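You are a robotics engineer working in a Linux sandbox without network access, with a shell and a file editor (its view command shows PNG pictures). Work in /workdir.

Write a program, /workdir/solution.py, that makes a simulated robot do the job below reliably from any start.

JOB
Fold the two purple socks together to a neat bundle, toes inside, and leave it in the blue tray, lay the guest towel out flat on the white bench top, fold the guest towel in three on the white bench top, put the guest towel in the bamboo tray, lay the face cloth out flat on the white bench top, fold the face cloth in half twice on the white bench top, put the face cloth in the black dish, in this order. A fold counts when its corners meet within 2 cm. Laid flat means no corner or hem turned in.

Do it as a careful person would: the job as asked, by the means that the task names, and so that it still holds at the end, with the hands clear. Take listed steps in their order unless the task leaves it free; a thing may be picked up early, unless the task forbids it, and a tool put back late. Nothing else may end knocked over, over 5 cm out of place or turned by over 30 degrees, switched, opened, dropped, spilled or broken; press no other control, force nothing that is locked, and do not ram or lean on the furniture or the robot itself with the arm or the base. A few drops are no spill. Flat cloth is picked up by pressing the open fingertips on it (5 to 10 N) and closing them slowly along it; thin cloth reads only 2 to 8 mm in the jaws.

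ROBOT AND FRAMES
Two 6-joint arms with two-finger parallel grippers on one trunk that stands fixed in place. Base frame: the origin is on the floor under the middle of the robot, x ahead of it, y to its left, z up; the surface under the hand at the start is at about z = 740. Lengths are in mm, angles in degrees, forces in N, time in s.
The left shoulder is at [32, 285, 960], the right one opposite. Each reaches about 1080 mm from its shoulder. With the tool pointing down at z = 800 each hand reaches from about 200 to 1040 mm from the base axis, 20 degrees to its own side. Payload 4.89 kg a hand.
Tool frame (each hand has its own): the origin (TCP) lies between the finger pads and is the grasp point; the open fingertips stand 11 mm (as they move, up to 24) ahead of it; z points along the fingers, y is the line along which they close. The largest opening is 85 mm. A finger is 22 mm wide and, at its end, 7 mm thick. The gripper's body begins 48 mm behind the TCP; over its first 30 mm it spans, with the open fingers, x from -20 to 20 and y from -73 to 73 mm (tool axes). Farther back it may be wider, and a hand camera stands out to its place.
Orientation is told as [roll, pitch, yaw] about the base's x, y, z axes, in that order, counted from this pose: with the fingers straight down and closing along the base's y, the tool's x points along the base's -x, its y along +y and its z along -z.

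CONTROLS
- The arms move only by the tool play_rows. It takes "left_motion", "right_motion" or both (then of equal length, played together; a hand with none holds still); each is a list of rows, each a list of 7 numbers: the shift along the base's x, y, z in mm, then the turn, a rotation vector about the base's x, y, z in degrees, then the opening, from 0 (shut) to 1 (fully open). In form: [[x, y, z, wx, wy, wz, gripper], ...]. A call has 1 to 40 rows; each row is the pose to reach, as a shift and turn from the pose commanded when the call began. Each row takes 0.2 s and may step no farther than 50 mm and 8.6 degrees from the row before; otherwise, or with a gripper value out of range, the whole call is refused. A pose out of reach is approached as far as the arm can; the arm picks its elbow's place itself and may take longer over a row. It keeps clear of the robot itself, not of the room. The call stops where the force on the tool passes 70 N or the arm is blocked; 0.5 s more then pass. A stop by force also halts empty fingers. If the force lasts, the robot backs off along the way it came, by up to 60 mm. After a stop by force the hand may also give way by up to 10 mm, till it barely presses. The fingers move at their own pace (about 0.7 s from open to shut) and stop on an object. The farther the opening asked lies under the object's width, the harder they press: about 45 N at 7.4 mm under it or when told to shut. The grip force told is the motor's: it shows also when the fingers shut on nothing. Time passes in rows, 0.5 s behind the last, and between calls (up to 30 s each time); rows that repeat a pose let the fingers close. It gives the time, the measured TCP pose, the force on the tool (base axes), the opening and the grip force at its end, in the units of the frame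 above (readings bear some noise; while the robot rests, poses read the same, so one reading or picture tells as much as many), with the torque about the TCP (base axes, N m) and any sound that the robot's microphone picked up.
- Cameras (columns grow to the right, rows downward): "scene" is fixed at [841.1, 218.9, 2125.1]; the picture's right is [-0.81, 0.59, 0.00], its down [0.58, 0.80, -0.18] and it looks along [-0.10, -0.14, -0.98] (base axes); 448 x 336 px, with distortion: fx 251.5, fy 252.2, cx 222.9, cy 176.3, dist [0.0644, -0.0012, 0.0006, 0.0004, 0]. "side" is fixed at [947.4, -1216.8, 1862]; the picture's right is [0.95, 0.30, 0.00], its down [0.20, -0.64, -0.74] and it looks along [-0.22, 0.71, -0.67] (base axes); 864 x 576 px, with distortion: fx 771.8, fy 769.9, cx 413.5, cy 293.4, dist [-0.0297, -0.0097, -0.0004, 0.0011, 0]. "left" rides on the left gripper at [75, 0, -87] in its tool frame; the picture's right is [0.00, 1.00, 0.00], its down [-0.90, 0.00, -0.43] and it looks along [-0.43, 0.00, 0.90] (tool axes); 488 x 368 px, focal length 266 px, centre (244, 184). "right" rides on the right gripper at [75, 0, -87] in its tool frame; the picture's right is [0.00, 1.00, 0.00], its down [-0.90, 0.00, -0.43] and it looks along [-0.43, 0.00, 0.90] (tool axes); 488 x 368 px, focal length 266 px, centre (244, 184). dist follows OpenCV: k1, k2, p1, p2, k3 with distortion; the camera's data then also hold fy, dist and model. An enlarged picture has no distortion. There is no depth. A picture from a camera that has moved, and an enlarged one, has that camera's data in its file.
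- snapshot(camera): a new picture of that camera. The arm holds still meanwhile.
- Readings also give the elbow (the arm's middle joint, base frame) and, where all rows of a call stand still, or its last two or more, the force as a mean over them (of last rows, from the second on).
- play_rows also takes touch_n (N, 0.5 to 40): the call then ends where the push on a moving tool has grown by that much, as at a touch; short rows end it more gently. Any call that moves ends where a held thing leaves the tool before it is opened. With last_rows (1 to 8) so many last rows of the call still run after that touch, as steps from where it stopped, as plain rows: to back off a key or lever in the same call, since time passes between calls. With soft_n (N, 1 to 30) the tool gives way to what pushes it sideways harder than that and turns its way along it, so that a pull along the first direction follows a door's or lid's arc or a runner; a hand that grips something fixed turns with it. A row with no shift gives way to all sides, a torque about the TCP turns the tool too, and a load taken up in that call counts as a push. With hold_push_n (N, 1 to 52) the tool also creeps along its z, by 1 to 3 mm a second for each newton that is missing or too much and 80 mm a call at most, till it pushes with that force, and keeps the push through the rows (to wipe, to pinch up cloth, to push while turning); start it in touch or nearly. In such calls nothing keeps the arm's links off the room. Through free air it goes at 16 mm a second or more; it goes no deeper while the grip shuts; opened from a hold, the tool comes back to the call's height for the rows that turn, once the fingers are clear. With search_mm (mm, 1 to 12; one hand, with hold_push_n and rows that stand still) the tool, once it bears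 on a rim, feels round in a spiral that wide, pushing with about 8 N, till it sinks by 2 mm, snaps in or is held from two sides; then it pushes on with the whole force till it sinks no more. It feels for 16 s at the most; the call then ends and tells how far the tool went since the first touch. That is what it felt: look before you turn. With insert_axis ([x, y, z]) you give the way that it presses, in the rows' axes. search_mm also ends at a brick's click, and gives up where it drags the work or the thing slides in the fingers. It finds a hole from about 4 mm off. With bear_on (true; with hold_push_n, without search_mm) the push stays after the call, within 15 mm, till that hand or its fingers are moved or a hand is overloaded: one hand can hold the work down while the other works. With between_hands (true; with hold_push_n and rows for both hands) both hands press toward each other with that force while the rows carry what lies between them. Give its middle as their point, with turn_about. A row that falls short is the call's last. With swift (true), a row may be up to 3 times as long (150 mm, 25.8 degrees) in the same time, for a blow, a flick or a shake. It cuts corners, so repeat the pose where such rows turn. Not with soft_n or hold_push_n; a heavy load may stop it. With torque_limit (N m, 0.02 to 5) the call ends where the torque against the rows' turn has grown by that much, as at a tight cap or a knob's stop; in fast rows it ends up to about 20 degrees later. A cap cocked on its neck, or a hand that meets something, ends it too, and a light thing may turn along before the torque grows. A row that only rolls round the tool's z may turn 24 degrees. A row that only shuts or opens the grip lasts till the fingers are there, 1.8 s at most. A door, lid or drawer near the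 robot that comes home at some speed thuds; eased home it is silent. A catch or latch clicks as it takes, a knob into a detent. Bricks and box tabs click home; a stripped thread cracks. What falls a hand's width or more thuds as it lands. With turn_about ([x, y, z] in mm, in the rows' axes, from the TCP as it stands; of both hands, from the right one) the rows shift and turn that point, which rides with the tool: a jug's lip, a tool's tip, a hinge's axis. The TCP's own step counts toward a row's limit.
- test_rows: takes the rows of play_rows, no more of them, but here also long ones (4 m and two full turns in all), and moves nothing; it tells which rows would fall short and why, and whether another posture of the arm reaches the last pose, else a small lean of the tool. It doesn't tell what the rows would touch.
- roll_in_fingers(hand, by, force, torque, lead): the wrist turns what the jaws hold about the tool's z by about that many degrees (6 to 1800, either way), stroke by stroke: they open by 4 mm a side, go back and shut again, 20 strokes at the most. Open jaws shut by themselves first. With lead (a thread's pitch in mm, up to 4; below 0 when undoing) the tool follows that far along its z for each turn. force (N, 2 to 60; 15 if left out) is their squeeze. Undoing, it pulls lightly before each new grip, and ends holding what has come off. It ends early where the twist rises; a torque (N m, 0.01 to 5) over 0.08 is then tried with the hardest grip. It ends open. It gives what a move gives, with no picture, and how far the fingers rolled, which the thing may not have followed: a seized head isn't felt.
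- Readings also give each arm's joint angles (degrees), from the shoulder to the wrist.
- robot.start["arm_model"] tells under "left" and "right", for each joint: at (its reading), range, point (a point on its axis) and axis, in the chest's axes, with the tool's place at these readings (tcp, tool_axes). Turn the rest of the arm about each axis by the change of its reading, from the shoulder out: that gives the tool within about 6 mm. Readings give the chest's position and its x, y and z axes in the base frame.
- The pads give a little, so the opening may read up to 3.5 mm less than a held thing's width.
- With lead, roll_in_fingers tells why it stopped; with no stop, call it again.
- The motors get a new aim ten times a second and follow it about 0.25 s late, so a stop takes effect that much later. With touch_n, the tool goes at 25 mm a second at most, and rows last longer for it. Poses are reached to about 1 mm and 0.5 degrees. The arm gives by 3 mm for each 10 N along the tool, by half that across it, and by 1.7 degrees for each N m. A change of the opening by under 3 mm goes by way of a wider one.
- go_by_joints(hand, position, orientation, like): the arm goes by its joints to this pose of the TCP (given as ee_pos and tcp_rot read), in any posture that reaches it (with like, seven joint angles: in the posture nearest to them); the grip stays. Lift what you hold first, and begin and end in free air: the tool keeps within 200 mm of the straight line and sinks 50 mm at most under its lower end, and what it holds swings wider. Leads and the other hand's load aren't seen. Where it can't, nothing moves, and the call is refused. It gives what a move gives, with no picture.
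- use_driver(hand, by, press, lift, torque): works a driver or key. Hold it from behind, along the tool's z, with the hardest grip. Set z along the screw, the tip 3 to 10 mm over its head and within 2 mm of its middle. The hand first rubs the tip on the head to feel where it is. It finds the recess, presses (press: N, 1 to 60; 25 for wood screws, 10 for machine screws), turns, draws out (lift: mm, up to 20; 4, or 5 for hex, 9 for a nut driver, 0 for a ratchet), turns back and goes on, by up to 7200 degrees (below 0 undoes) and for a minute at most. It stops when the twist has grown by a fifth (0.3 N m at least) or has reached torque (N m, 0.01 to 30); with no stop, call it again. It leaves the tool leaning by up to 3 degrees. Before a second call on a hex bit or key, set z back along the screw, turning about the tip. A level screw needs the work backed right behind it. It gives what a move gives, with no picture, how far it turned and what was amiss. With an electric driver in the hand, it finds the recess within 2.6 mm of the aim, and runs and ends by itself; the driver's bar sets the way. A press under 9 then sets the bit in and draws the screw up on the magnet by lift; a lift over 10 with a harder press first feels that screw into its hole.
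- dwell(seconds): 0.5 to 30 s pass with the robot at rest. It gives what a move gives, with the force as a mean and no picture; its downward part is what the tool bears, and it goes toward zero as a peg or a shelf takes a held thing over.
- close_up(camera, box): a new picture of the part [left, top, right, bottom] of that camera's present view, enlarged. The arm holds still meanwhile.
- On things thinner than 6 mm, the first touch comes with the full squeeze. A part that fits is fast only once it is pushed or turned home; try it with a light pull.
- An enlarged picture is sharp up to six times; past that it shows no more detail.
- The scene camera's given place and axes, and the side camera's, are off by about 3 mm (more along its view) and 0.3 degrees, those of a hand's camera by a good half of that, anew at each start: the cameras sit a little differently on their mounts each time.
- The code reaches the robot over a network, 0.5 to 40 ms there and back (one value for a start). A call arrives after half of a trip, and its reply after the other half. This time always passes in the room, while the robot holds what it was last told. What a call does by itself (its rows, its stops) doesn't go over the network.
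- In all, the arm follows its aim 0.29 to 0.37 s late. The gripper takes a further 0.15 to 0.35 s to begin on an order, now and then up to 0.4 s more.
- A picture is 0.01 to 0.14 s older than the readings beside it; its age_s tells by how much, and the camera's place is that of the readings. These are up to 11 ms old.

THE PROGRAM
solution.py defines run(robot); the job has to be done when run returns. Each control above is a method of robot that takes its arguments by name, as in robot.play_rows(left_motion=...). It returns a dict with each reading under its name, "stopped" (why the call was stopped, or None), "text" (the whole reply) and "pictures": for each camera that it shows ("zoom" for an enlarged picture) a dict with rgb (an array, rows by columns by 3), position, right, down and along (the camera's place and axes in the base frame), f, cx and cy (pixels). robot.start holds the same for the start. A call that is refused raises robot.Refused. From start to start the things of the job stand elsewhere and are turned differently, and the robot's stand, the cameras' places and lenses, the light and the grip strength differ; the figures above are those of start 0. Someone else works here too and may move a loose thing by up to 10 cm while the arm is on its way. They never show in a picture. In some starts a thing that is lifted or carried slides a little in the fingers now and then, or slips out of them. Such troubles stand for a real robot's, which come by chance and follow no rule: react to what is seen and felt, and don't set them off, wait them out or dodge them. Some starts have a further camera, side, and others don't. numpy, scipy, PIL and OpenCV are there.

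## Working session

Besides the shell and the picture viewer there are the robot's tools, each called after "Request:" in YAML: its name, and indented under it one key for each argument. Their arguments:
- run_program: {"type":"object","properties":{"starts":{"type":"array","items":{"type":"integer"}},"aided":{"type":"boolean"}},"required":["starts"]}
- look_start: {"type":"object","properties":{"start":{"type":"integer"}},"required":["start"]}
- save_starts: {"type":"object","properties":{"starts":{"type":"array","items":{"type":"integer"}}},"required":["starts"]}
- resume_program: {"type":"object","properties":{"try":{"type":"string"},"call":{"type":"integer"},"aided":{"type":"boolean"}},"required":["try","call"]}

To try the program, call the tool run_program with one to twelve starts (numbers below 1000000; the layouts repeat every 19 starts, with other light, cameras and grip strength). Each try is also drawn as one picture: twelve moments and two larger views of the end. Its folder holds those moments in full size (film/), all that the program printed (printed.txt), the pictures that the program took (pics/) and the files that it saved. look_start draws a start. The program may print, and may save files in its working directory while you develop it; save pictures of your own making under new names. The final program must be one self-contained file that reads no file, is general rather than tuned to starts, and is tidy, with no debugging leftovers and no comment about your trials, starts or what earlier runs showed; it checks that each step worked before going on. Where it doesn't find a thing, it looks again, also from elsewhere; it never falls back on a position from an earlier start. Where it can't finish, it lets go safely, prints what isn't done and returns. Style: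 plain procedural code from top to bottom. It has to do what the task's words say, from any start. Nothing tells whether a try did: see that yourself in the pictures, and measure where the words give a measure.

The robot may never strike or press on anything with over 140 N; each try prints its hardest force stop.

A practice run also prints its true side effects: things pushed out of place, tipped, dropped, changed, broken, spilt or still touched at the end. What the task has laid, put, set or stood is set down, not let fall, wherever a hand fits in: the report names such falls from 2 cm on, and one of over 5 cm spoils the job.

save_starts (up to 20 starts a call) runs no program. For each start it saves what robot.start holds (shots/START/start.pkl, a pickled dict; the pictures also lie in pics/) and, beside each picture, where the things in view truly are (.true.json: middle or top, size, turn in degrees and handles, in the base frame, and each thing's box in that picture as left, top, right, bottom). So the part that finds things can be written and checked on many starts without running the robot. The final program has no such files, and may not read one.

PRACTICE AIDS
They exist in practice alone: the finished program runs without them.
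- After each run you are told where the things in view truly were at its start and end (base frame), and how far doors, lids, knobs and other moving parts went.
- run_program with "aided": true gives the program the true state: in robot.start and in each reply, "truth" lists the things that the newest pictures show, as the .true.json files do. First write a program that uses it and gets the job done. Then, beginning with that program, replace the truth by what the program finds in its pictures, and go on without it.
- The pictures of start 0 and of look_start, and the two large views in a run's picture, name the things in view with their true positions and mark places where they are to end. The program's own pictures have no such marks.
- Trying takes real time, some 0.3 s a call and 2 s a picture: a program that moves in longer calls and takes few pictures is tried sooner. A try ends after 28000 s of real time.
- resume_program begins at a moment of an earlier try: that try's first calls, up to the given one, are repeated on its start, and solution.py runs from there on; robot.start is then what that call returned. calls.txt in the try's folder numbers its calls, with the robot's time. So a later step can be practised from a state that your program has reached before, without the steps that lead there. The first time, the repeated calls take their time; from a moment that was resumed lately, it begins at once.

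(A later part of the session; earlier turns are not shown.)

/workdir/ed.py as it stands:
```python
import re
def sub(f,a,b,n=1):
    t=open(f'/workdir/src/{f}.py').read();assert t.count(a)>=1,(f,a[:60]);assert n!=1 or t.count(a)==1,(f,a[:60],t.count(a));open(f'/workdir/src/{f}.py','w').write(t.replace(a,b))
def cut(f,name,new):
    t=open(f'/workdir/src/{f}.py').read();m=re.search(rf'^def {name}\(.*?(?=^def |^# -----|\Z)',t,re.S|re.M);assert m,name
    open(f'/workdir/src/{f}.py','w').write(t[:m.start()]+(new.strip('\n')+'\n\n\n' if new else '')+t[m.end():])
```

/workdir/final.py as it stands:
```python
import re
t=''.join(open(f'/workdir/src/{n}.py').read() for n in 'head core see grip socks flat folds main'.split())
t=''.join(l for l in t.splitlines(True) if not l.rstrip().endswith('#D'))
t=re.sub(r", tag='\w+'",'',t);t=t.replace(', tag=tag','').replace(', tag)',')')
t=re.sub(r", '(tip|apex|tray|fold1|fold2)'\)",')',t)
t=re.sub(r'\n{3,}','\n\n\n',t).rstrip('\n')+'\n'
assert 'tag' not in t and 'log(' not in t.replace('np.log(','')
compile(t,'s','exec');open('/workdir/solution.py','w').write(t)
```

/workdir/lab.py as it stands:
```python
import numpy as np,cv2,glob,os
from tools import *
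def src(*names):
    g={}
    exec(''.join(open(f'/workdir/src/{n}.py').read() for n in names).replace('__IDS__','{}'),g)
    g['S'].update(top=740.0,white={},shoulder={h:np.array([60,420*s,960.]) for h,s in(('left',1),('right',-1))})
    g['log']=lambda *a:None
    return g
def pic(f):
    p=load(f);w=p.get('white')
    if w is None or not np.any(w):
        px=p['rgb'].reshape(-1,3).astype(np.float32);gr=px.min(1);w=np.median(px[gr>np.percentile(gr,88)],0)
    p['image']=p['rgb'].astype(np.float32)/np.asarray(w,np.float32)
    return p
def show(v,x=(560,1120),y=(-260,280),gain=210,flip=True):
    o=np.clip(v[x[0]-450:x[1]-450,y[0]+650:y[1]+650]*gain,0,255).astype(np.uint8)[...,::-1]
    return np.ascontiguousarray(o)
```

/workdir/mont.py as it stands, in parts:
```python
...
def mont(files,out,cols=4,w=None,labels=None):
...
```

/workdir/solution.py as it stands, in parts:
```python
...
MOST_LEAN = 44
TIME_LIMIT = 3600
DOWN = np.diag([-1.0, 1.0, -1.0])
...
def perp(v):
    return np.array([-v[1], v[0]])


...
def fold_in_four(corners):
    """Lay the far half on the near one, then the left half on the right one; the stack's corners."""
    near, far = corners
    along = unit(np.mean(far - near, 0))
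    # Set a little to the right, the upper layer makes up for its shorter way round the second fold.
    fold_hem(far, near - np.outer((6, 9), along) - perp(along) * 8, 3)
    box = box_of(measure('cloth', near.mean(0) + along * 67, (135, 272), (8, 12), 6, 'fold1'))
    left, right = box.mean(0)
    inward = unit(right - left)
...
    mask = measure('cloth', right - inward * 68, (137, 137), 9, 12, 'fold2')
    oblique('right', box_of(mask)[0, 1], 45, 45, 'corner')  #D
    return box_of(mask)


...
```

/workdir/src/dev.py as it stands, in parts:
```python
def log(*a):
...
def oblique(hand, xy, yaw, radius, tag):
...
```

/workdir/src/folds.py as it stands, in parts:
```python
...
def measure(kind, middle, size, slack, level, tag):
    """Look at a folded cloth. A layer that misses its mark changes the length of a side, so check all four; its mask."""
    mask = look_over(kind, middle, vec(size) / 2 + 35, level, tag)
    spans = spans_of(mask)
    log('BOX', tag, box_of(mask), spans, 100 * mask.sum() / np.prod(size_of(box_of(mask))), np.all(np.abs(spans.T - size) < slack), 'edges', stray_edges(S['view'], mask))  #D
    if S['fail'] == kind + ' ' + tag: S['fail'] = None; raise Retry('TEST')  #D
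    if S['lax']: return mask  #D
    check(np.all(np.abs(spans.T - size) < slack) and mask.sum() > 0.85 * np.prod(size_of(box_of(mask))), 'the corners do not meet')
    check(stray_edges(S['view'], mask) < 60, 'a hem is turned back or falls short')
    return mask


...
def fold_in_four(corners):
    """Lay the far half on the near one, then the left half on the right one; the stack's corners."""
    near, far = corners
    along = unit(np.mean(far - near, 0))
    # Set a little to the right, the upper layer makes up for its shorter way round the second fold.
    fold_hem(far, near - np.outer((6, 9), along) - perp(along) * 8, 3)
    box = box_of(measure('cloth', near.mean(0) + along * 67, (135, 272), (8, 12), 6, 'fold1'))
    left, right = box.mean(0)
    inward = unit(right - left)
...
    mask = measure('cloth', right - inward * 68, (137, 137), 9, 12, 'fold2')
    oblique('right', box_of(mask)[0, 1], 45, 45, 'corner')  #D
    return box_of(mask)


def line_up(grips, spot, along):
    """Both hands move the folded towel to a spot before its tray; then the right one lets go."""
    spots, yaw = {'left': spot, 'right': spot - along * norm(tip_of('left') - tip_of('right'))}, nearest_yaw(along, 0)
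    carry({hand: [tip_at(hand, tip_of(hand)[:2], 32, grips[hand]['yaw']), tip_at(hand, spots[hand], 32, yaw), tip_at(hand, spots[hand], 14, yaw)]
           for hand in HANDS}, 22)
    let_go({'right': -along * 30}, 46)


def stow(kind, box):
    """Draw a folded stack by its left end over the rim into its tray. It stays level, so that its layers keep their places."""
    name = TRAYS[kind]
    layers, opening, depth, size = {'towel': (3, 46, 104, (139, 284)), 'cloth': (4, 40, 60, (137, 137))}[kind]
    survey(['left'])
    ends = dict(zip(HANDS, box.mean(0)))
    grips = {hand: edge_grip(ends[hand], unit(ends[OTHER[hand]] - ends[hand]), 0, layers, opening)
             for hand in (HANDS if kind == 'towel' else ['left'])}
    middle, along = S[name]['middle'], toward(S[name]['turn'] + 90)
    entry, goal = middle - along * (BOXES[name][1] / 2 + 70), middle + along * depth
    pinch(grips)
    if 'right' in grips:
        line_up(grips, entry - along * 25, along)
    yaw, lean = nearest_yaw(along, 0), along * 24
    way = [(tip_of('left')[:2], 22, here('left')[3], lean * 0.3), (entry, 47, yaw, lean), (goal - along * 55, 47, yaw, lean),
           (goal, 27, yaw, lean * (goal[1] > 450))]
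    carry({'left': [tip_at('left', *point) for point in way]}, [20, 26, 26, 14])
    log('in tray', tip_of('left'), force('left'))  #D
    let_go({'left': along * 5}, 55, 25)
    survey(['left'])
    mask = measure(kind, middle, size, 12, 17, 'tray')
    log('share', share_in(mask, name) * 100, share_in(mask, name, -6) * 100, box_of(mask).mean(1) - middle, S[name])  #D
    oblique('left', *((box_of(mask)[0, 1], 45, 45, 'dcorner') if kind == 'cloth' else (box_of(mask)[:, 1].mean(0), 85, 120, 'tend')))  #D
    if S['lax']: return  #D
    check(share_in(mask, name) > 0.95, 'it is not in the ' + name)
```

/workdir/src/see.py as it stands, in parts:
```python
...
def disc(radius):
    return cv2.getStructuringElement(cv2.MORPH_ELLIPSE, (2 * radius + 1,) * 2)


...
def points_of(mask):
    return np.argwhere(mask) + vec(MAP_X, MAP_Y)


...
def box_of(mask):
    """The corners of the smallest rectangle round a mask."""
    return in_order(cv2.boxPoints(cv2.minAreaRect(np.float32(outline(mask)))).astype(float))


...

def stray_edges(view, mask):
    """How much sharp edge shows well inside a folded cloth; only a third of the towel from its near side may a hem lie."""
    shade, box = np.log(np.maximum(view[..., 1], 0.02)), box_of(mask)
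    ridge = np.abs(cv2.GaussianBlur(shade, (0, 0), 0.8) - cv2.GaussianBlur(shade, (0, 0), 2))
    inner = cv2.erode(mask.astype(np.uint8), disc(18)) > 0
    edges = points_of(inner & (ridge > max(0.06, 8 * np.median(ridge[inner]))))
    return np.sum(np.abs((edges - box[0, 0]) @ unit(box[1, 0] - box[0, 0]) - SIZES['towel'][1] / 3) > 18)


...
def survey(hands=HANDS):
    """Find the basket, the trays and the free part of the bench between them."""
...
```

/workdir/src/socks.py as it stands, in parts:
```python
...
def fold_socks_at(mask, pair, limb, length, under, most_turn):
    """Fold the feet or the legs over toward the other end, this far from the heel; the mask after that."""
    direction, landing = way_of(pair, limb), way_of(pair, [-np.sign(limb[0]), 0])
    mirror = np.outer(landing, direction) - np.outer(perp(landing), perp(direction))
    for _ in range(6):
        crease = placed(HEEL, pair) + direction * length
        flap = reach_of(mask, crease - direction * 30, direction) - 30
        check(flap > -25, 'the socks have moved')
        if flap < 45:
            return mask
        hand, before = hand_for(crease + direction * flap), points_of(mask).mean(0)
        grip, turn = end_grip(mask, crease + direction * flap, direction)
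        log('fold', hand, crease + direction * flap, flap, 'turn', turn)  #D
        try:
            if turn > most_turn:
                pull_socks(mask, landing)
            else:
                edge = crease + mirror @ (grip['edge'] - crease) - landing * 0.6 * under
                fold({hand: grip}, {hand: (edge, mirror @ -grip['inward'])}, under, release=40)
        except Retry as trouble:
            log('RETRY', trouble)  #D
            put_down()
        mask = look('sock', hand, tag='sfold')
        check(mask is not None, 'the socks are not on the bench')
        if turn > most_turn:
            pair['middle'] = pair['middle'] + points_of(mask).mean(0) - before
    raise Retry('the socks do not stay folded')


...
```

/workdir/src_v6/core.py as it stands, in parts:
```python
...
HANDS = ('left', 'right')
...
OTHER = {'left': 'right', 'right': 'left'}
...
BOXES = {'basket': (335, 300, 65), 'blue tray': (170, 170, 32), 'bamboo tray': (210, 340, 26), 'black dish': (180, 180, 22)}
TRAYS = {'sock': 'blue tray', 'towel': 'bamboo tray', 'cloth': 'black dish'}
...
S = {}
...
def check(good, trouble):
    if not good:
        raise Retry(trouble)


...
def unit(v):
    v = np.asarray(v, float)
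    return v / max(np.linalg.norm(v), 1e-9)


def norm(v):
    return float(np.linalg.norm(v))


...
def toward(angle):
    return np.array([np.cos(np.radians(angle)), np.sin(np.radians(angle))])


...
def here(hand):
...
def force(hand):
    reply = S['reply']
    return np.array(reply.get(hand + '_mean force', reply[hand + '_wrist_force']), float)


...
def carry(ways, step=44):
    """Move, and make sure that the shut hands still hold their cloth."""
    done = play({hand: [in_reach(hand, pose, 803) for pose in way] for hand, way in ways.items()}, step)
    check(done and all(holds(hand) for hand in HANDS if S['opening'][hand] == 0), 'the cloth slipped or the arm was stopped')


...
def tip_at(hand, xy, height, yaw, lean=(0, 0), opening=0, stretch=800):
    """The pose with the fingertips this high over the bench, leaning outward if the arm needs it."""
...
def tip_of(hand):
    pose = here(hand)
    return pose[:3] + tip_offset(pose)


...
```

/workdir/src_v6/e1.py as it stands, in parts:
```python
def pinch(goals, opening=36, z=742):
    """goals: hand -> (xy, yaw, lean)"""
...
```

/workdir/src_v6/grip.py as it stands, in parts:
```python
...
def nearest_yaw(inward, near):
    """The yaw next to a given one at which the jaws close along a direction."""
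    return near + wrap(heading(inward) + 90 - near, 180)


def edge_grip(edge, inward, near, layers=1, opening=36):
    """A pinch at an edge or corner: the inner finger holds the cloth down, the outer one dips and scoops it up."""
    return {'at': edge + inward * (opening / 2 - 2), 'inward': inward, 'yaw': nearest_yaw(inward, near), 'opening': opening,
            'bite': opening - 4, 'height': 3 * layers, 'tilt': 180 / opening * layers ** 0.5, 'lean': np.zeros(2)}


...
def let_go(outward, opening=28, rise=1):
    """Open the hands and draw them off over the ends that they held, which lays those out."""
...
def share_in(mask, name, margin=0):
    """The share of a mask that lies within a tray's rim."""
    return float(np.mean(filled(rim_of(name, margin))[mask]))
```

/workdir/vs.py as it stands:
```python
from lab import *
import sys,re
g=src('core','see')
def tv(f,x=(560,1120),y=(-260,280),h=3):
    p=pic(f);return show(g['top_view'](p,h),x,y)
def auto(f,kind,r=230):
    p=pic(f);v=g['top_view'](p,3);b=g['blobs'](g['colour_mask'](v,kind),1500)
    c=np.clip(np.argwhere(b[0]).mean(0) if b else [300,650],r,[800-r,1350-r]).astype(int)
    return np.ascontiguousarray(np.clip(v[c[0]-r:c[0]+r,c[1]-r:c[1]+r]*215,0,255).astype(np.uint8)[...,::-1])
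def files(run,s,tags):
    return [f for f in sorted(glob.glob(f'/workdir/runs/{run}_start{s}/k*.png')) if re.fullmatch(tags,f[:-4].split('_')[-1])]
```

View /workdir/v/b.png

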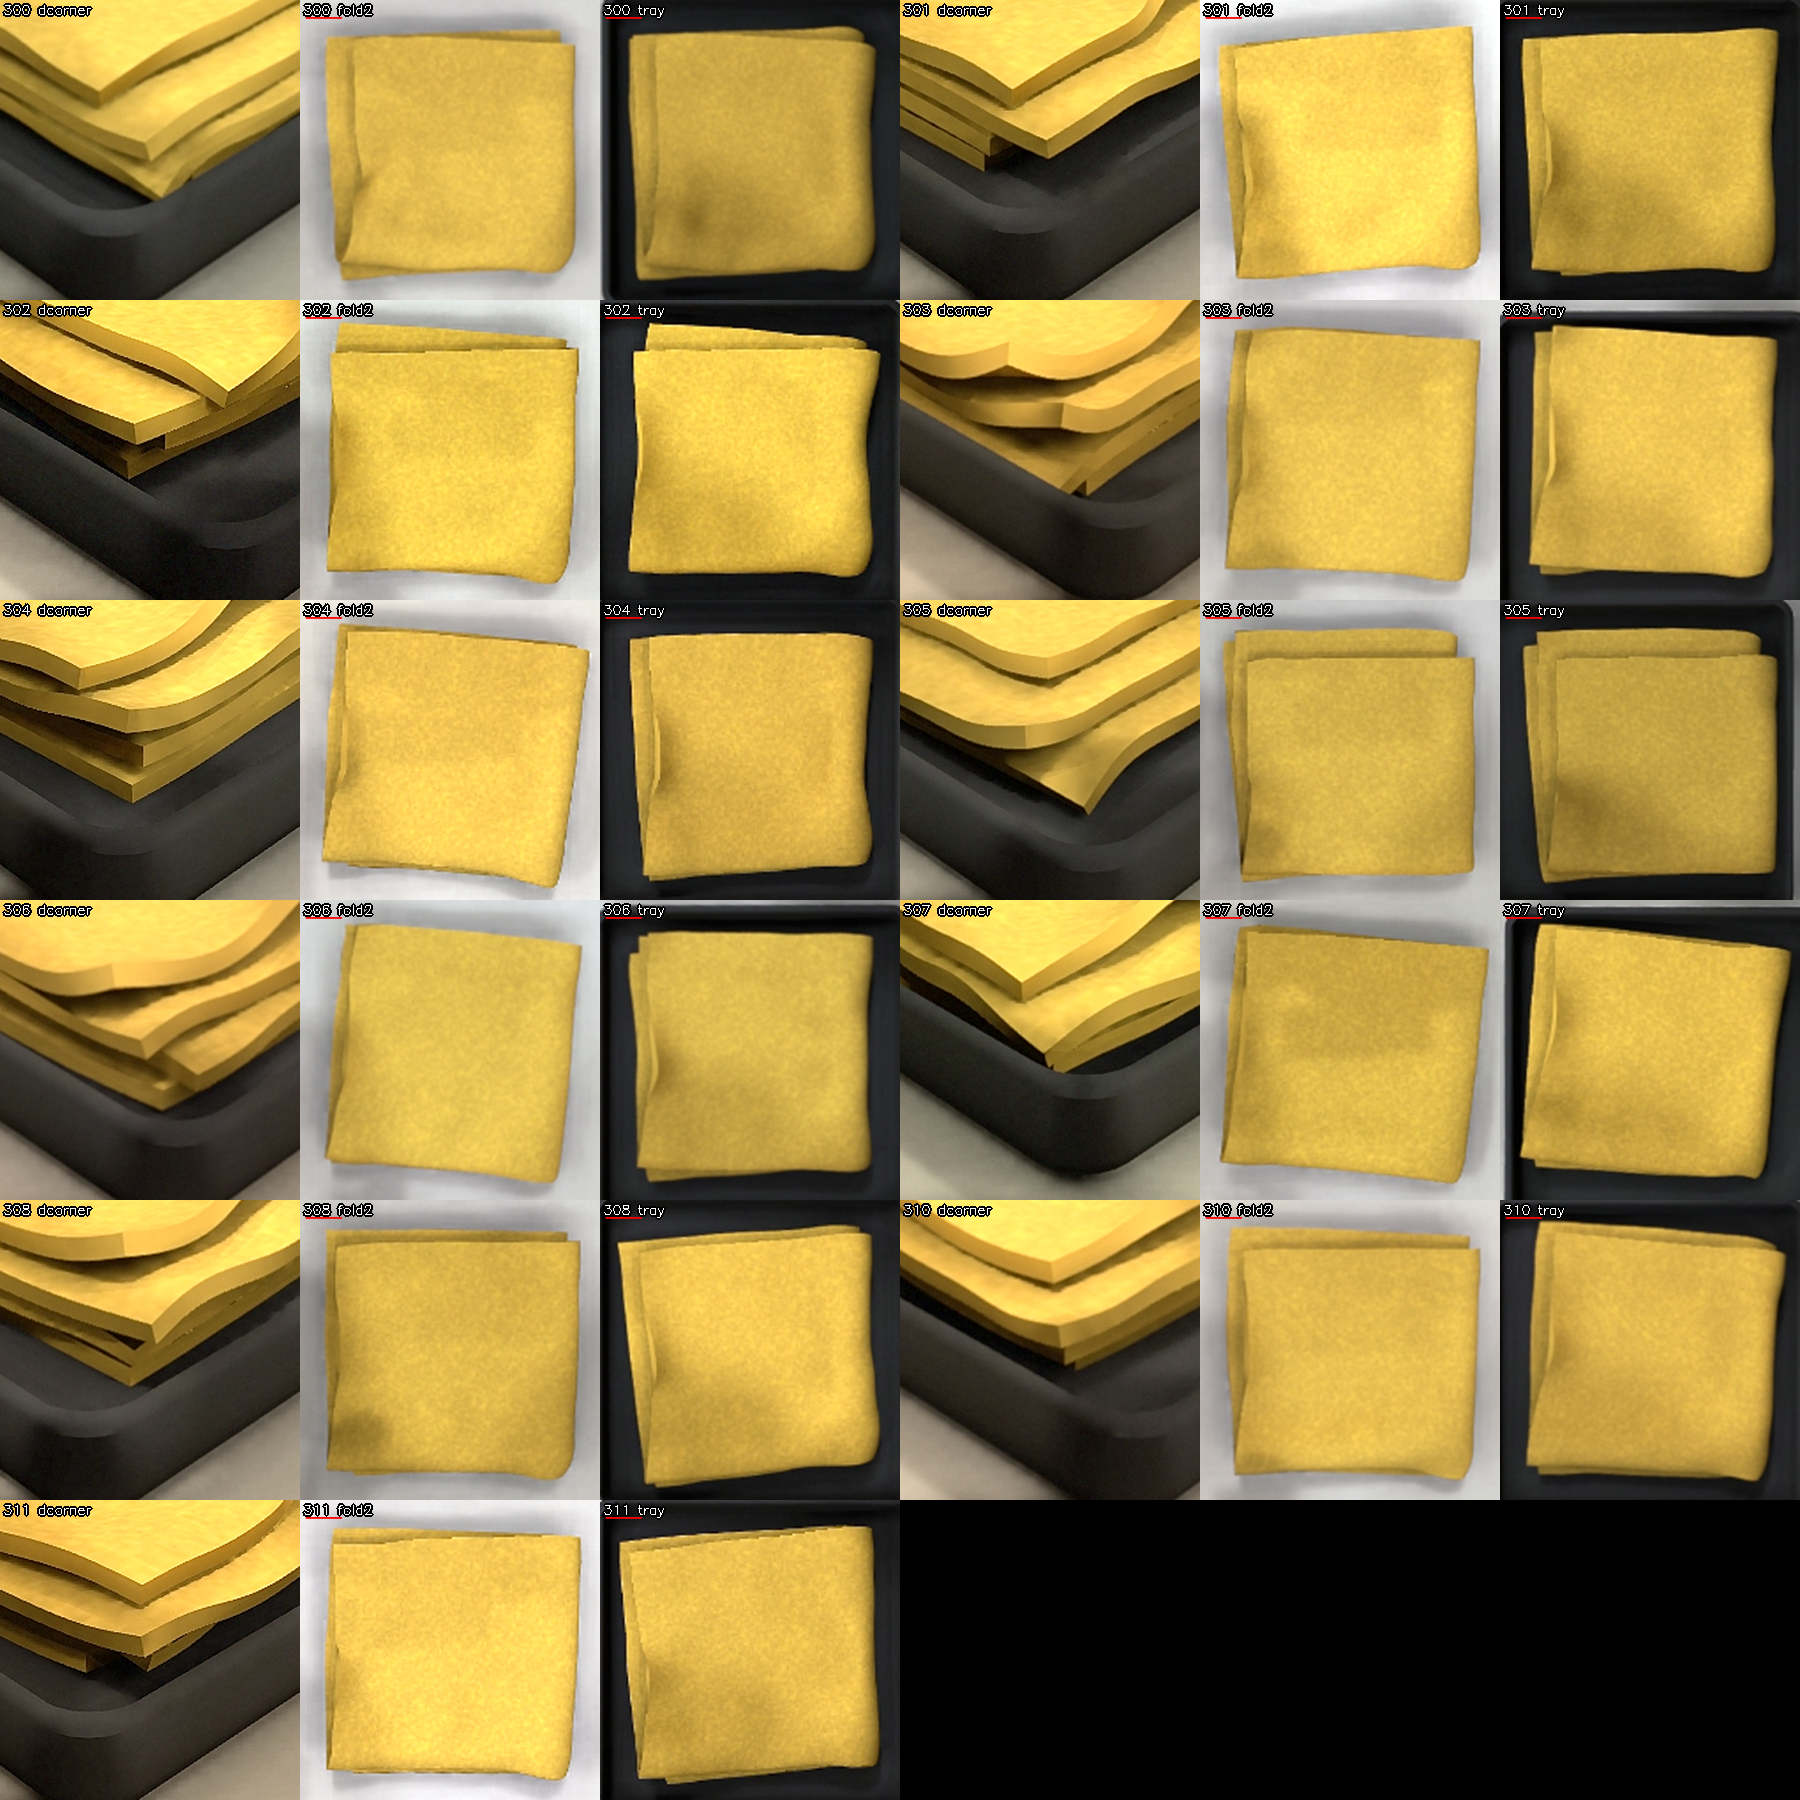

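```bash
cd /workdir && cat > an6.py <<'E'
from vs import *; from mont import mont
import sys
out=[]
for run in sys.argv[1:]:
  for d in sorted(glob.glob(f'runs/{run}_start*')):
    s=d.split('start')[1]
    for f in files(run,s,'fold2|tray'):
        tag=f[:-4].split('_')[-1];h={'fold2':12,'tray':17}[tag]
        v=g['top_view'](pic(f),h)
        b=g['blobs'](g['colour_mask'](v,'cloth'),12000)
        if not b or b[0].sum()>24000: continue
        m=b[0];box=g['box_of'](m)
        shade=np.log(np.maximum(v[...,1],0.02));r=np.abs(cv2.GaussianBlur(shade,(0,0),0.8)-cv2.GaussianBlur(shade,(0,0),2))
        cs=[]
        for dep in (14,16,18):
            inner=cv2.erode(m.astype(np.uint8),g['disc'](dep))>0
            e=inner&(r>max(0.05,7*np.median(r[inner])))
            P=g['points_of'](e);run_=(P-box[0,0])@g['unit'](box[1,0]-box[0,0]);cs.append(int(np.sum(np.abs(run_-72)>30)))
            if dep==16:E=e
        a=np.argwhere(m).mean(0).astype(int);R=85
        cr=lambda x:x[a[0]-R:a[0]+R,a[1]-R:a[1]+R].copy()
        im=np.clip(cr(v)/np.percentile(v[m][:,1],60)*190,0,255).astype(np.uint8)[...,::-1];im=cv2.resize(im,None,fx=2,fy=2,interpolation=cv2.INTER_CUBIC)
        for p in np.argwhere(cr(E)):im[2*p[0],2*p[1]]=(0,0,255)
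        cv2.line(im,(4,22),(44,22),(255,0,0),2)
        out.append((cs,f'{run} {s} {tag}',im))
out.sort(key=lambda t:-t[0][0]-t[0][1]);print(len(out),[o[0] for o in out])
mont([o[2] for o in out[:24]],'v/a.png',6,320,[o[1]+str(o[0]) for o in out[:24]])
E
timeout 550 python an6.py 014 015 016
```

```text
73 [[348, 166, 44], [210, 169, 48], [122, 96, 79], [121, 48, 0], [82, 70, 52], [88, 26, 1], [57, 26, 7], [55, 20, 0], [37, 10, 0], [19, 17, 17], [11, 5, 1], [6, 3, 2], [5, 2, 0], [6, 0, 0], [4, 0, 0], [2, 0, 0], [2, 0, 0], [2, 0, 0], [1, 0, 0], [1, 0, 0], [0, 0, 0], [0, 0, 0], [0, 0, 0], [0, 0, 0], [0, 0, 0], [0, 0, 0], [0, 0, 0], [0, 0, 0], [0, 0, 0], [0, 0, 0], [0, 0, 0], [0, 0, 0], [0, 0, 0], [0, 0, 0], [0, 0, 0], [0, 0, 0], [0, 0, 0], [0, 0, 0], [0, 0, 0], [0, 0, 0], [0, 0, 0], [0, 0, 0], [0, 0, 0], [0, 0, 0], [0, 0, 0], [0, 0, 0], [0, 0, 0], [0, 0, 0], [0, 0, 0], [0, 0, 0], [0, 0, 0], [0, 0, 0], [0, 0, 0], [0, 0, 0], [0, 0, 0], [0, 0, 0], [0, 0, 0], [0, 0, 0], [0, 0, 0], [0, 0, 0], [0, 0, 0], [0, 0, 0], [0, 0, 0], [0, 0, 0], [0, 0, 0], [0, 0, 0], [0, 0, 0], [0, 0, 0], [0, 0, 0], [0, 0, 0], [0, 0, 0], [0, 0, 0], [0, 0, 0]]
```

View /workdir/v/a.png

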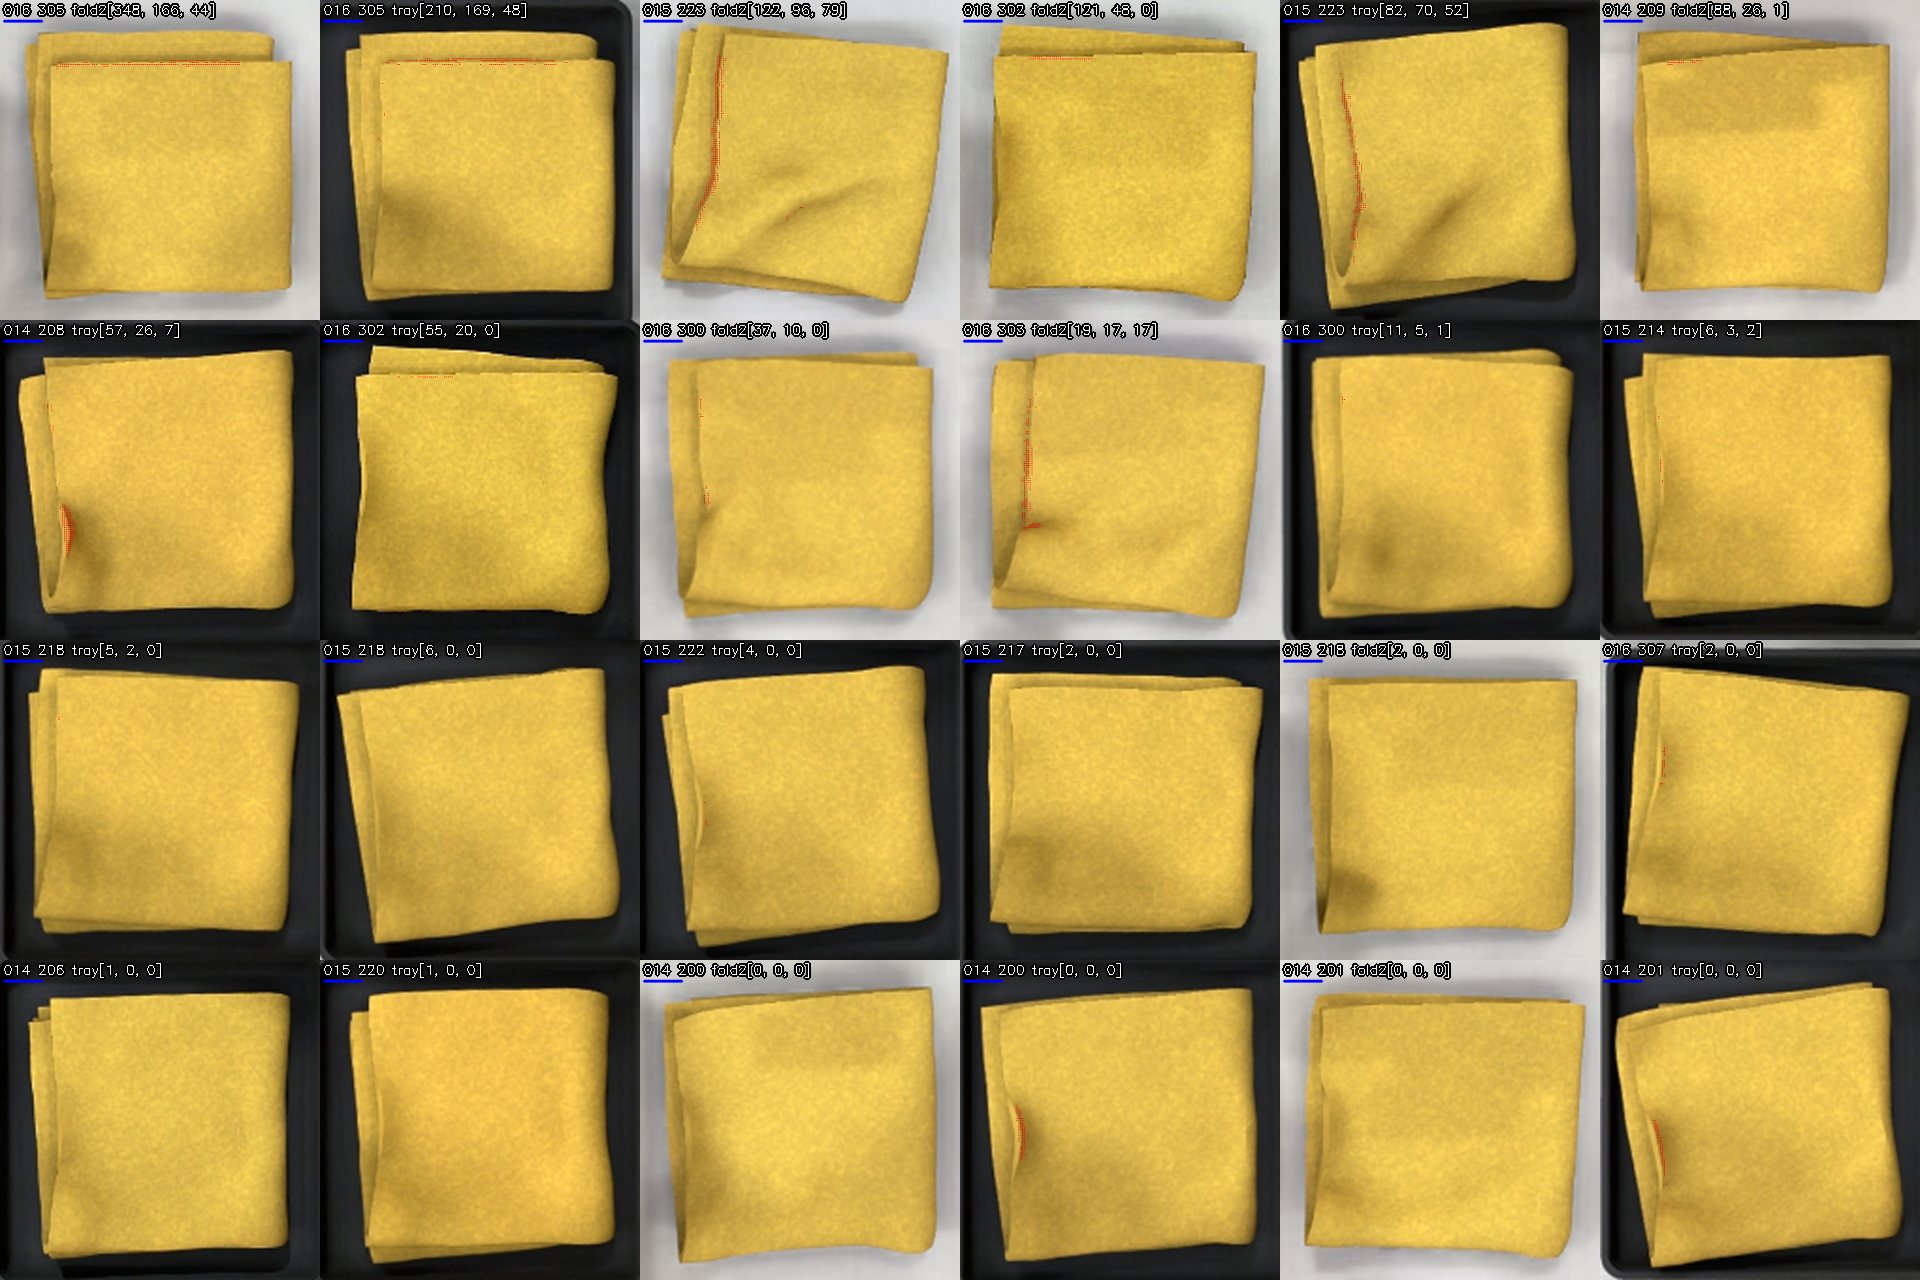

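```bash
cd /workdir && python - <<'E'
from ed import *
cut('see','stray_edges','''
def stray_edges(view, mask, kind):
    """How much sharp edge shows well inside a folded cloth, apart from the towel's first hem and the face cloth's pinch mark."""
    margin, spared, spared_by = {'towel': (18, 140, 18), 'cloth': (14, 72, 30)}[kind]
    shade, box = np.log(np.maximum(view[..., 1], 0.02)), box_of(mask)
    ridge = np.abs(cv2.GaussianBlur(shade, (0, 0), 0.8) - cv2.GaussianBlur(shade, (0, 0), 2))
    inner = cv2.erode(mask.astype(np.uint8), disc(margin)) > 0
    edges = points_of(inner & (ridge > max(0.05, 7 * np.median(ridge[inner]))))
    return np.sum(np.abs((edges - box[0, 0]) @ unit(box[1, 0] - box[0, 0]) - spared) > spared_by)
''')
sub('folds',"stray_edges(S['view'], mask))  #D","stray_edges(S['view'], mask, kind))  #D")
sub('folds',"stray_edges(S['view'], mask) < 60","stray_edges(S['view'], mask, kind) < 15")
sub('folds',"np.outer((6, 9), along)","np.outer((3, 9), along)")
sub('folds',"(135, 272), (8, 12), 6","(133.5, 272), (7, 12), 6")
cut('folds','stow','''
def stow(kind, box):
    """Draw a folded stack by its left end over the rim into its tray. It stays low, so that its layers keep their places."""
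    name = TRAYS[kind]
    layers, opening, depth, high, size = {'towel': (3, 46, 104, 76, (139, 284)), 'cloth': (4, 40, 60, 47, (137, 137))}[kind]
    survey(['left'])
    ends = dict(zip(HANDS, box.mean(0)))
    grips = {hand: edge_grip(ends[hand], unit(ends[OTHER[hand]] - ends[hand]), 0, layers, opening)
             for hand in (HANDS if kind == 'towel' else ['left'])}
    # The stack trails toward the robot, so aim a little beyond the tray's middle.
    middle, along = S[name]['middle'] + [6, 0], toward(S[name]['turn'] + 90)
    entry, goal = middle - along * (BOXES[name][1] / 2 + 70), middle + along * depth
    pinch(grips)
    if 'right' in grips:
        line_up(grips, entry - along * 25, along)
    yaw, lean = nearest_yaw(along, 0), along * 24
    way = [(tip_of('left')[:2], high / 2, here('left')[3], lean * 0.3), (entry, high, yaw, lean), (goal - along * 58, high, yaw, lean),
           (goal, 27, yaw, lean * (goal[1] > 450))]
    carry({'left': [tip_at('left', *point) for point in way]}, [20, 26, 26, 14])
    log('in tray', tip_of('left'), force('left'))  #D
    let_go({'left': along * 5}, 55, 25)
    survey(['left'])
    mask = measure(kind, middle, size, 12, 17, 'tray')
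    log('share', share_in(mask, name) * 100, share_in(mask, name, -6) * 100, box_of(mask).mean(1) - middle, S[name])  #D
    oblique('left', *((box_of(mask)[0, 1], 45, 45, 'dcorner') if kind == 'cloth' else (box_of(mask)[:, 1].mean(0), 85, 120, 'tend')))  #D
    if S['lax']: return  #D
    check(share_in(mask, name) > 0.97, 'it is not in the ' + name)
''')
sub('main',"""            log('RETRY', trouble)  #D
""","""            print('Trying again:', trouble)
            log('RETRY', trouble)  #D
""")
E
cat > an7.py <<'E'
from vs import *
import sys
for run in sys.argv[1:]:
  for d in sorted(glob.glob(f'runs/{run}_start*')):
    s=d.split('start')[1];o=[]
    for f in files(run,s,'fold1|fold2|tray'):
        tag=f[:-4].split('_')[-1];h={'fold1':6,'fold2':11,'tray':17}[tag];p=pic(f);v=g['top_view'](p,h)
        H,W=p['image'].shape[:2];ray=p['along']+p['right']*(W/2-p['cx'])/p['f']+p['down']*(H/2-p['cy'])/p['f'];ctr=p['position']+ray*(745-p['position'][2])/ray[2]
        for k in ('towel','cloth'):
            b=g['blobs'](g['colour_mask'](v,k),12000)
            if b and np.linalg.norm(g['points_of'](b[0]).mean(0)-ctr[:2])<90:o.append(f"{k[0]}{tag[-1]}:{g['stray_edges'](v,b[0],k)}")
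    print(s,*o)
E
timeout 550 python an7.py 015 016
```

```text
212 t1:0 t2:0 ty:0 c1:0 c2:0 cy:0
213 t1:0 t2:0 ty:0 c1:0 c2:0 cy:0
214 t1:877 t2:0 ty:0 c1:0 c2:0 cy:0 c1:0 c2:0 cy:6
215 t1:0 t2:0 ty:0 c1:0 c2:0 cy:0 c1:8 c2:0 cy:0
216 t1:0 t2:0 ty:0 t1:0 t2:0 ty:0 c1:0 c2:0 cy:0
217 t1:0 t2:0 ty:0 c1:8 c2:0 cy:2
218 t1:0 t2:0 ty:0 c1:0 c2:1 cy:6 c1:0 c2:0 cy:5
219 t1:0 t2:0
220 t1:0 t2:0 ty:0 c1:0 c2:0 cy:1 c1:0 c2:0 cy:0
221 t1:0 t2:0 t1:0 t2:10 ty:0 c1:0 c2:0 cy:0
222 t1:0 t2:34 ty:0 c1:16 c2:0 cy:4
223 t1:0 t2:0 t1:0 t2:0 ty:0 c1:0 c2:123 cy:82
300 t1:0 t2:0 ty:0 c1:0 c2:45 cy:11
301 t1:0 t2:0 ty:0 c1:0 c2:0 cy:0
302 t1:0 t2:0 ty:0 c1:0 c2:125 cy:55
303 t1:0 t2:0 ty:0 t1:0 t2:0 ty:0 c1:0 c2:19 c1:0 c2:0 cy:0
304 t1:0 t2:0 ty:0 c1:0 c2:0 cy:0
305 t1:0 t2:467 t1:0 t1:0 t2:0 ty:0 c1:0 c2:354 cy:210
306 t1:0 t2:0 ty:0 c1:0 c2:0 cy:0
307 t1:0 t2:0 ty:0 c1:0 c2:0 cy:2
308 t1:0 t2:0 ty:0 c1:0 c2:0 cy:0
309 t1:0 t2:0 ty:0 t1:0 t2:0 ty:0
310 t1:0 t2:594 t1:0 t2:0 ty:0 c1:0 c2:0 cy:0
311 t1:0 t2:0 ty:0 c1:0 c2:0 cy:0
```

```bash
cd /workdir && python - <<'E'
from vs import *; from mont import mont
ims=[];lab=[]
for run,s,i in (('015','222',1),('015','215',2),('015','217',1)):
    f=files(run,s,'fold1')[i];v=g['top_view'](pic(f),6);m=g['blobs'](g['colour_mask'](v,'cloth'),12000)[0]
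    shade=np.log(np.maximum(v[...,1],0.02));r=np.abs(cv2.GaussianBlur(shade,(0,0),0.8)-cv2.GaussianBlur(shade,(0,0),2))
    inner=cv2.erode(m.astype(np.uint8),g['disc'](14))>0;e=inner&(r>max(0.05,7*np.median(r[inner])))
    n,l,st,_=cv2.connectedComponentsWithStats(e.astype(np.uint8));print(s,np.median(r[inner]),st[1:,4])
    a=np.argwhere(m).mean(0).astype(int);cr=lambda x:x[a[0]-90:a[0]+90,a[1]-155:a[1]+155].copy()
    im=cv2.resize(np.clip(cr(v)*230,0,255).astype(np.uint8)[...,::-1],None,fx=2,fy=2)
    for p in np.argwhere(cr(e)):im[2*p[0]:2*p[0]+2,2*p[1]:2*p[1]+2]=(0,0,255)
    ims.append(im);lab.append(s)
mont(ims,'v/a.png',3,620,lab)
E
```

```text
222 0.006500084 [9 1 6]
215 0.0072164237 [1 4 3]
217 0.0068456233 [7 1]
```

View /workdir/v/a.png

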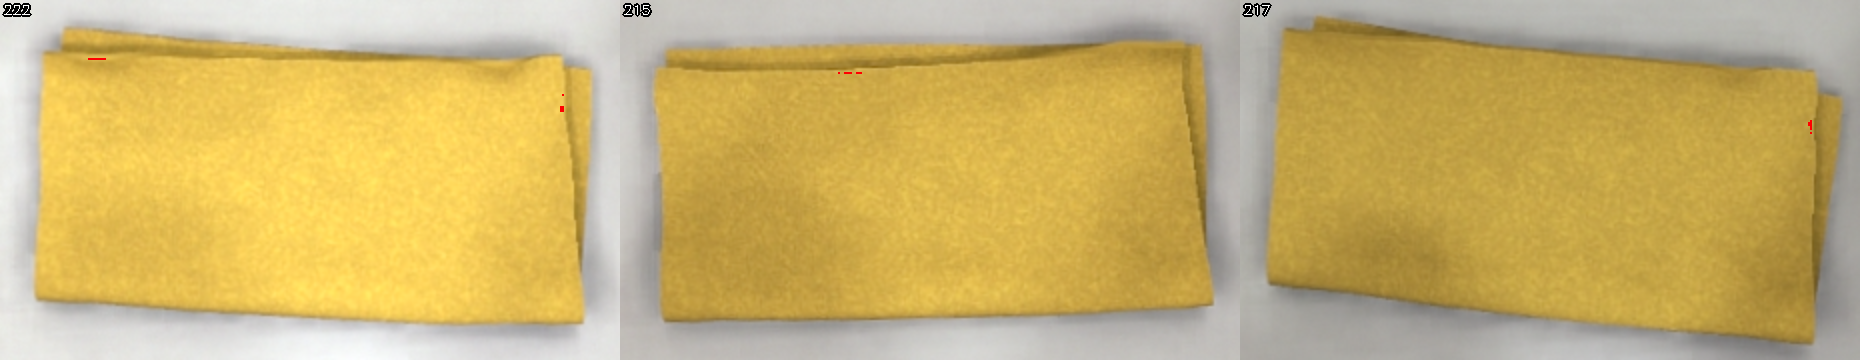

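```bash
cd /workdir && python - <<'E'
from ed import *
sub('folds',"- perp(along) * 8, 3)","- perp(along) * 7, 3)")
sub('core',"TIME_LIMIT = 3600","TIME_LIMIT = 3000")
E
python final.py && wc solution.py && python -m pyflakes solution.py 2>&1 | head; awk '{ if (length($0)>140) print FILENAME": "FNR": "length($0) }' solution.py; python - <<'E'
import ast,re
t=open('/workdir/solution.py').read();tree=ast.parse(t)
for n in tree.body:
    if isinstance(n,ast.FunctionDef):
        if len(re.findall(r'\b'+n.name+r'\b',t))<2: print('unused',n.name)
        args=[a.arg for a in n.args.args];names={x.id for x in ast.walk(n) if isinstance(x,ast.Name) and isinstance(x.ctx,ast.Load)}
        st={x.id for x in ast.walk(n) if isinstance(x,ast.Name) and isinstance(x.ctx,ast.Store)}
        for a in set(args)|st:
            if a not in names and a!='_':print('unused var',n.name,a)
    if isinstance(n,ast.Assign):
        for x in ast.walk(n.targets[0]):
            if isinstance(x,ast.Name) and len(re.findall(r'\b'+x.id+r'\b',t))<2: print('unused const',x.id)
E
sed -n 1,50p solution.py; sed -n '/^# -* folding and stowing/,$p' solution.py; tail -12 d6.py
```

```text
 1291  7951 59579 solution.py
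python3.13: No module named pyflakes
solution.py: 668: 141
solution.py: 714: 152
solution.py: 715: 149
solution.py: 1013: 143
solution.py: 1061: 156
solution.py: 1117: 144
solution.py: 1220: 145
unused cells
unused var stretch taut
unused var do_towel again
unused var do_cloth again
"""Bundle the socks, then lay out and fold the guest towel and the face cloth, and put each in its tray.

The hand cameras' pictures are turned into maps of the bench top, in which things are told by their colour.
Every step is checked by the fingers' opening or in a new picture, and is repeated if it has not worked.
"""
import cv2
import numpy as np
from scipy.ndimage import gaussian_filter1d, maximum_filter1d
from scipy.spatial.transform import Rotation

HANDS = ('left', 'right')
SIDE = {'left': 1, 'right': -1}
OTHER = {'left': 'right', 'right': 'left'}
MOST_LEAN = 44
TIME_LIMIT = 3000
DOWN = np.diag([-1.0, 1.0, -1.0])
MAP_X, MAP_Y, MAP_SHAPE = 450, -650, (800, 1350)
# Hue range, least saturation and least brightness, after white balance on the bench top.
COLOURS = {'sock': (255, 325, 0.17, 0.09), 'towel': (150, 200, 0.2, 0.09), 'cloth': (37.5, 60, 0.35, 0.09),
           'blue tray': (203, 235, 0.35, 0.09), 'bamboo tray': (24, 37, 0.5, 0.3), 'basket': (12, 37, 0.22, 0.26)}
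SIZES = {'towel': (280, 420), 'cloth': (270, 270)}
# Outer size (along x, along y) and height of the rim.
BOXES = {'basket': (335, 300, 65), 'blue tray': (170, 170, 32), 'bamboo tray': (210, 340, 26), 'black dish': (180, 180, 22)}
TRAYS = {'sock': 'blue tray', 'towel': 'bamboo tray', 'cloth': 'black dish'}
CONTENTS = {'basket': ('towel', 'cloth'), 'blue tray': ('sock',), 'bamboo tray': ('towel',), 'black dish': ('cloth',)}
BENCH = ((590, -620), (1200, -620), (1200, 640), (590, 640))
# A flat sock: the toe at the lower x, the heel at the higher y.
SOCK = np.array([(-191, -65), (-184, -71), (-136, -80), (-30, -19), (22, -19), (159, -80), (193, -10), (30, 72),
                 (-5, 80), (-40, 73), (-180, -7), (-194, -56)], float)
TOE, HEEL, CUFF, FOOT, LEG = (-186, -63), (-5, 41), (176, -45), (-0.868, -0.497), (0.905, -0.425)
S = {}


class Retry(Exception):
    """A step did not work: let go, look again and repeat it."""


def check(good, trouble):
    if not good:
        raise Retry(trouble)


def time_left():
    return S['reply']['time_s'] < TIME_LIMIT


# ---------------------------------------------------------------- geometry

def vec(*a):
    return np.hstack(a).astype(float)
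# ---------------------------------------------------------------- folding and stowing

def fold_hem(ends, marks, under, pull=0):
    """Both hands take a hem next to its ends, the left one first, and lay these on the marks."""
    along, onto = unit(ends[1] - ends[0]), unit(marks[1] - marks[0])
    sign = np.sign(perp(along) @ np.mean(marks - ends, 0))
    half = norm(ends[1] - ends[0]) / 2 - 20
    grips = {hand: edge_grip(ends.mean(0) - SIDE[hand] * half * along, sign * perp(along), -90 * SIDE[hand]) for hand in HANDS}
    targets = {hand: (marks.mean(0) - SIDE[hand] * (half - 1) * onto - sign * perp(along) * pull, sign * perp(onto)) for hand in HANDS}
    fold(grips, targets, under, pull)


def measure(kind, middle, size, slack, level):
    """Look at a folded cloth. A layer that misses its mark changes the length of a side, so check all four; its mask."""
    mask = look_over(kind, middle, vec(size) / 2 + 35, level)
    spans = spans_of(mask)
    check(np.all(np.abs(spans.T - size) < slack) and mask.sum() > 0.85 * np.prod(size_of(box_of(mask))), 'the corners do not meet')
    check(stray_edges(S['view'], mask, kind) < 15, 'a hem is turned back or falls short')
    return mask


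def fold_in_three(corners):
    """Lay the near third on the middle one, then the far third on both; the stack's corners."""
    near, far = corners
    along, pull = unit(np.mean(far - near, 0)), max(0, far[:, 0].max() - 950)
    fold_hem(near, near + (far - near) * 2 / 3, 3, pull)
    near, far = box_of(measure('towel', far.mean(0) - along * (pull + 140), (276, 282), (10, 14), 6))
    fold_hem(far, near - along * 12, 8)
    box = box_of(measure('towel', near.mean(0) + along * 70, (139, 284), (10, 14), 10))
    return box


def fold_in_four(corners):
    """Lay the far half on the near one, then the left half on the right one; the stack's corners."""
    near, far = corners
    along = unit(np.mean(far - near, 0))
    # Set a little to the right, the upper layer makes up for its shorter way round the second fold.
    fold_hem(far, near - np.outer((3, 9), along) - perp(along) * 7, 3)
    box = box_of(measure('cloth', near.mean(0) + along * 67, (133.5, 272), (7, 12), 6))
    left, right = box.mean(0)
    inward = unit(right - left)
    fold({'left': edge_grip(left, inward, 0, 2)}, {'left': (right + inward * 4 - perp(inward) * 4, inward)}, 22, release=45, back=30)
    mask = measure('cloth', right - inward * 68, (137, 137), 9, 12)
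    return box_of(mask)


def line_up(grips, spot, along):
    """Both hands move the folded towel to a spot before its tray; then the right one lets go."""
    spots, yaw = {'left': spot, 'right': spot - along * norm(tip_of('left') - tip_of('right'))}, nearest_yaw(along, 0)
    carry({hand: [tip_at(hand, tip_of(hand)[:2], 32, grips[hand]['yaw']), tip_at(hand, spots[hand], 32, yaw), tip_at(hand, spots[hand], 14, yaw)]
           for hand in HANDS}, 22)
    let_go({'right': -along * 30}, 46)


def stow(kind, box):
    """Draw a folded stack by its left end over the rim into its tray. It stays low, so that its layers keep their places."""
    name = TRAYS[kind]
    layers, opening, depth, high, size = {'towel': (3, 46, 104, 76, (139, 284)), 'cloth': (4, 40, 60, 47, (137, 137))}[kind]
    survey(['left'])
    ends = dict(zip(HANDS, box.mean(0)))
    grips = {hand: edge_grip(ends[hand], unit(ends[OTHER[hand]] - ends[hand]), 0, layers, opening)
             for hand in (HANDS if kind == 'towel' else ['left'])}
    # The stack trails toward the robot, so aim a little beyond the tray's middle.
    middle, along = S[name]['middle'] + [6, 0], toward(S[name]['turn'] + 90)
    entry, goal = middle - along * (BOXES[name][1] / 2 + 70), middle + along * depth
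    pinch(grips)
    if 'right' in grips:
        line_up(grips, entry - along * 25, along)
    yaw, lean = nearest_yaw(along, 0), along * 24
    way = [(tip_of('left')[:2], high / 2, here('left')[3], lean * 0.3), (entry, high, yaw, lean), (goal - along * 58, high, yaw, lean),
           (goal, 27, yaw, lean * (goal[1] > 450))]
    carry({'left': [tip_at('left', *point) for point in way]}, [20, 26, 26, 14])
    let_go({'left': along * 5}, 55, 25)
    survey(['left'])
    mask = measure(kind, middle, size, 12, 17)
    check(share_in(mask, name) > 0.97, 'it is not in the ' + name)


# ---------------------------------------------------------------- the job

def do_socks(again):
    if again:
        gather_socks()
    stow_socks(*bundle_socks())


def do_towel(again):
    stow('towel', fold_in_three(lay_flat('towel')))


def do_cloth(again):
    stow('cloth', fold_in_four(lay_flat('cloth')))


def finish(step):
    """Repeat a step of the job till it has worked; else what stood in its way."""
    trouble = None
    for _ in range(30):
        try:
            survey()
            return step(trouble is not None)
        except (Retry, S['robot'].Refused) as error:
            trouble = str(error)
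            print('Trying again:', trouble)
            put_down()
        if not time_left():
            break
    return trouble


def run(robot):
    begin(robot)
    steps = [('the socks bundled in the blue tray', do_socks), ('the guest towel folded in the bamboo tray', do_towel),
             ('the face cloth folded in the black dish', do_cloth)]
    for done, (name, step) in enumerate(steps):
        trouble = finish(step)
        if trouble:
            print('Not done:', ', '.join(name for name, _ in steps[done:]), '-', trouble)
            return
    play({hand: [rest_pose(hand)] for hand in HANDS})
    print('Done.')
            if a==2 or a==3 and mode&2:return o+[(rect(800,10,L*.9 if kind=='towel' else L,W,90 if mode&1 else -80),2,c)] if kind=='towel' else o+[(np.array([[640,-130],[910,-110],[890,80],[700,60],[630,0]])*[1,1-2*(mode&1)],2,c)]
            if a==3 or a==4 and mode&2:
                r=rect(x0+L/2,10,L,W);return o+[(np.vstack([r[0],r[1]-[60,0],r[1]+[0,60],r[2:]]),2,c)]
            return o+[(rect(x0+L/2,10,L,W),2,c)]
        if 'measure' in w:
            f=local('measure');k=f['kind']
            return o+[({('towel','fold1'):rect(810,10,280,280),('towel','fold2'):rect(740,10,140,280),('cloth','fold1'):rect(708,10,135,270),('cloth','fold2'):rect(708,-57,135,135),
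                ('towel','tray'):rect(940,435,140,280),('cloth','tray'):rect(708,313,135,135)}[k,f['tag']],8,COL[k])]
        return o
    return scene
for m in map(int,sys.argv[2:]):
    print('mode',m);dry(m,make(m));t=open('/tmp/dry/log.txt').read();print(t[:int(sys.argv[1])]+''.join(l[:200]+'\n' for l in t.split('\n') if any(k in l for k in('RETRY','FLAT','STEP','BOX','DRAG','HEM','share'))))
```

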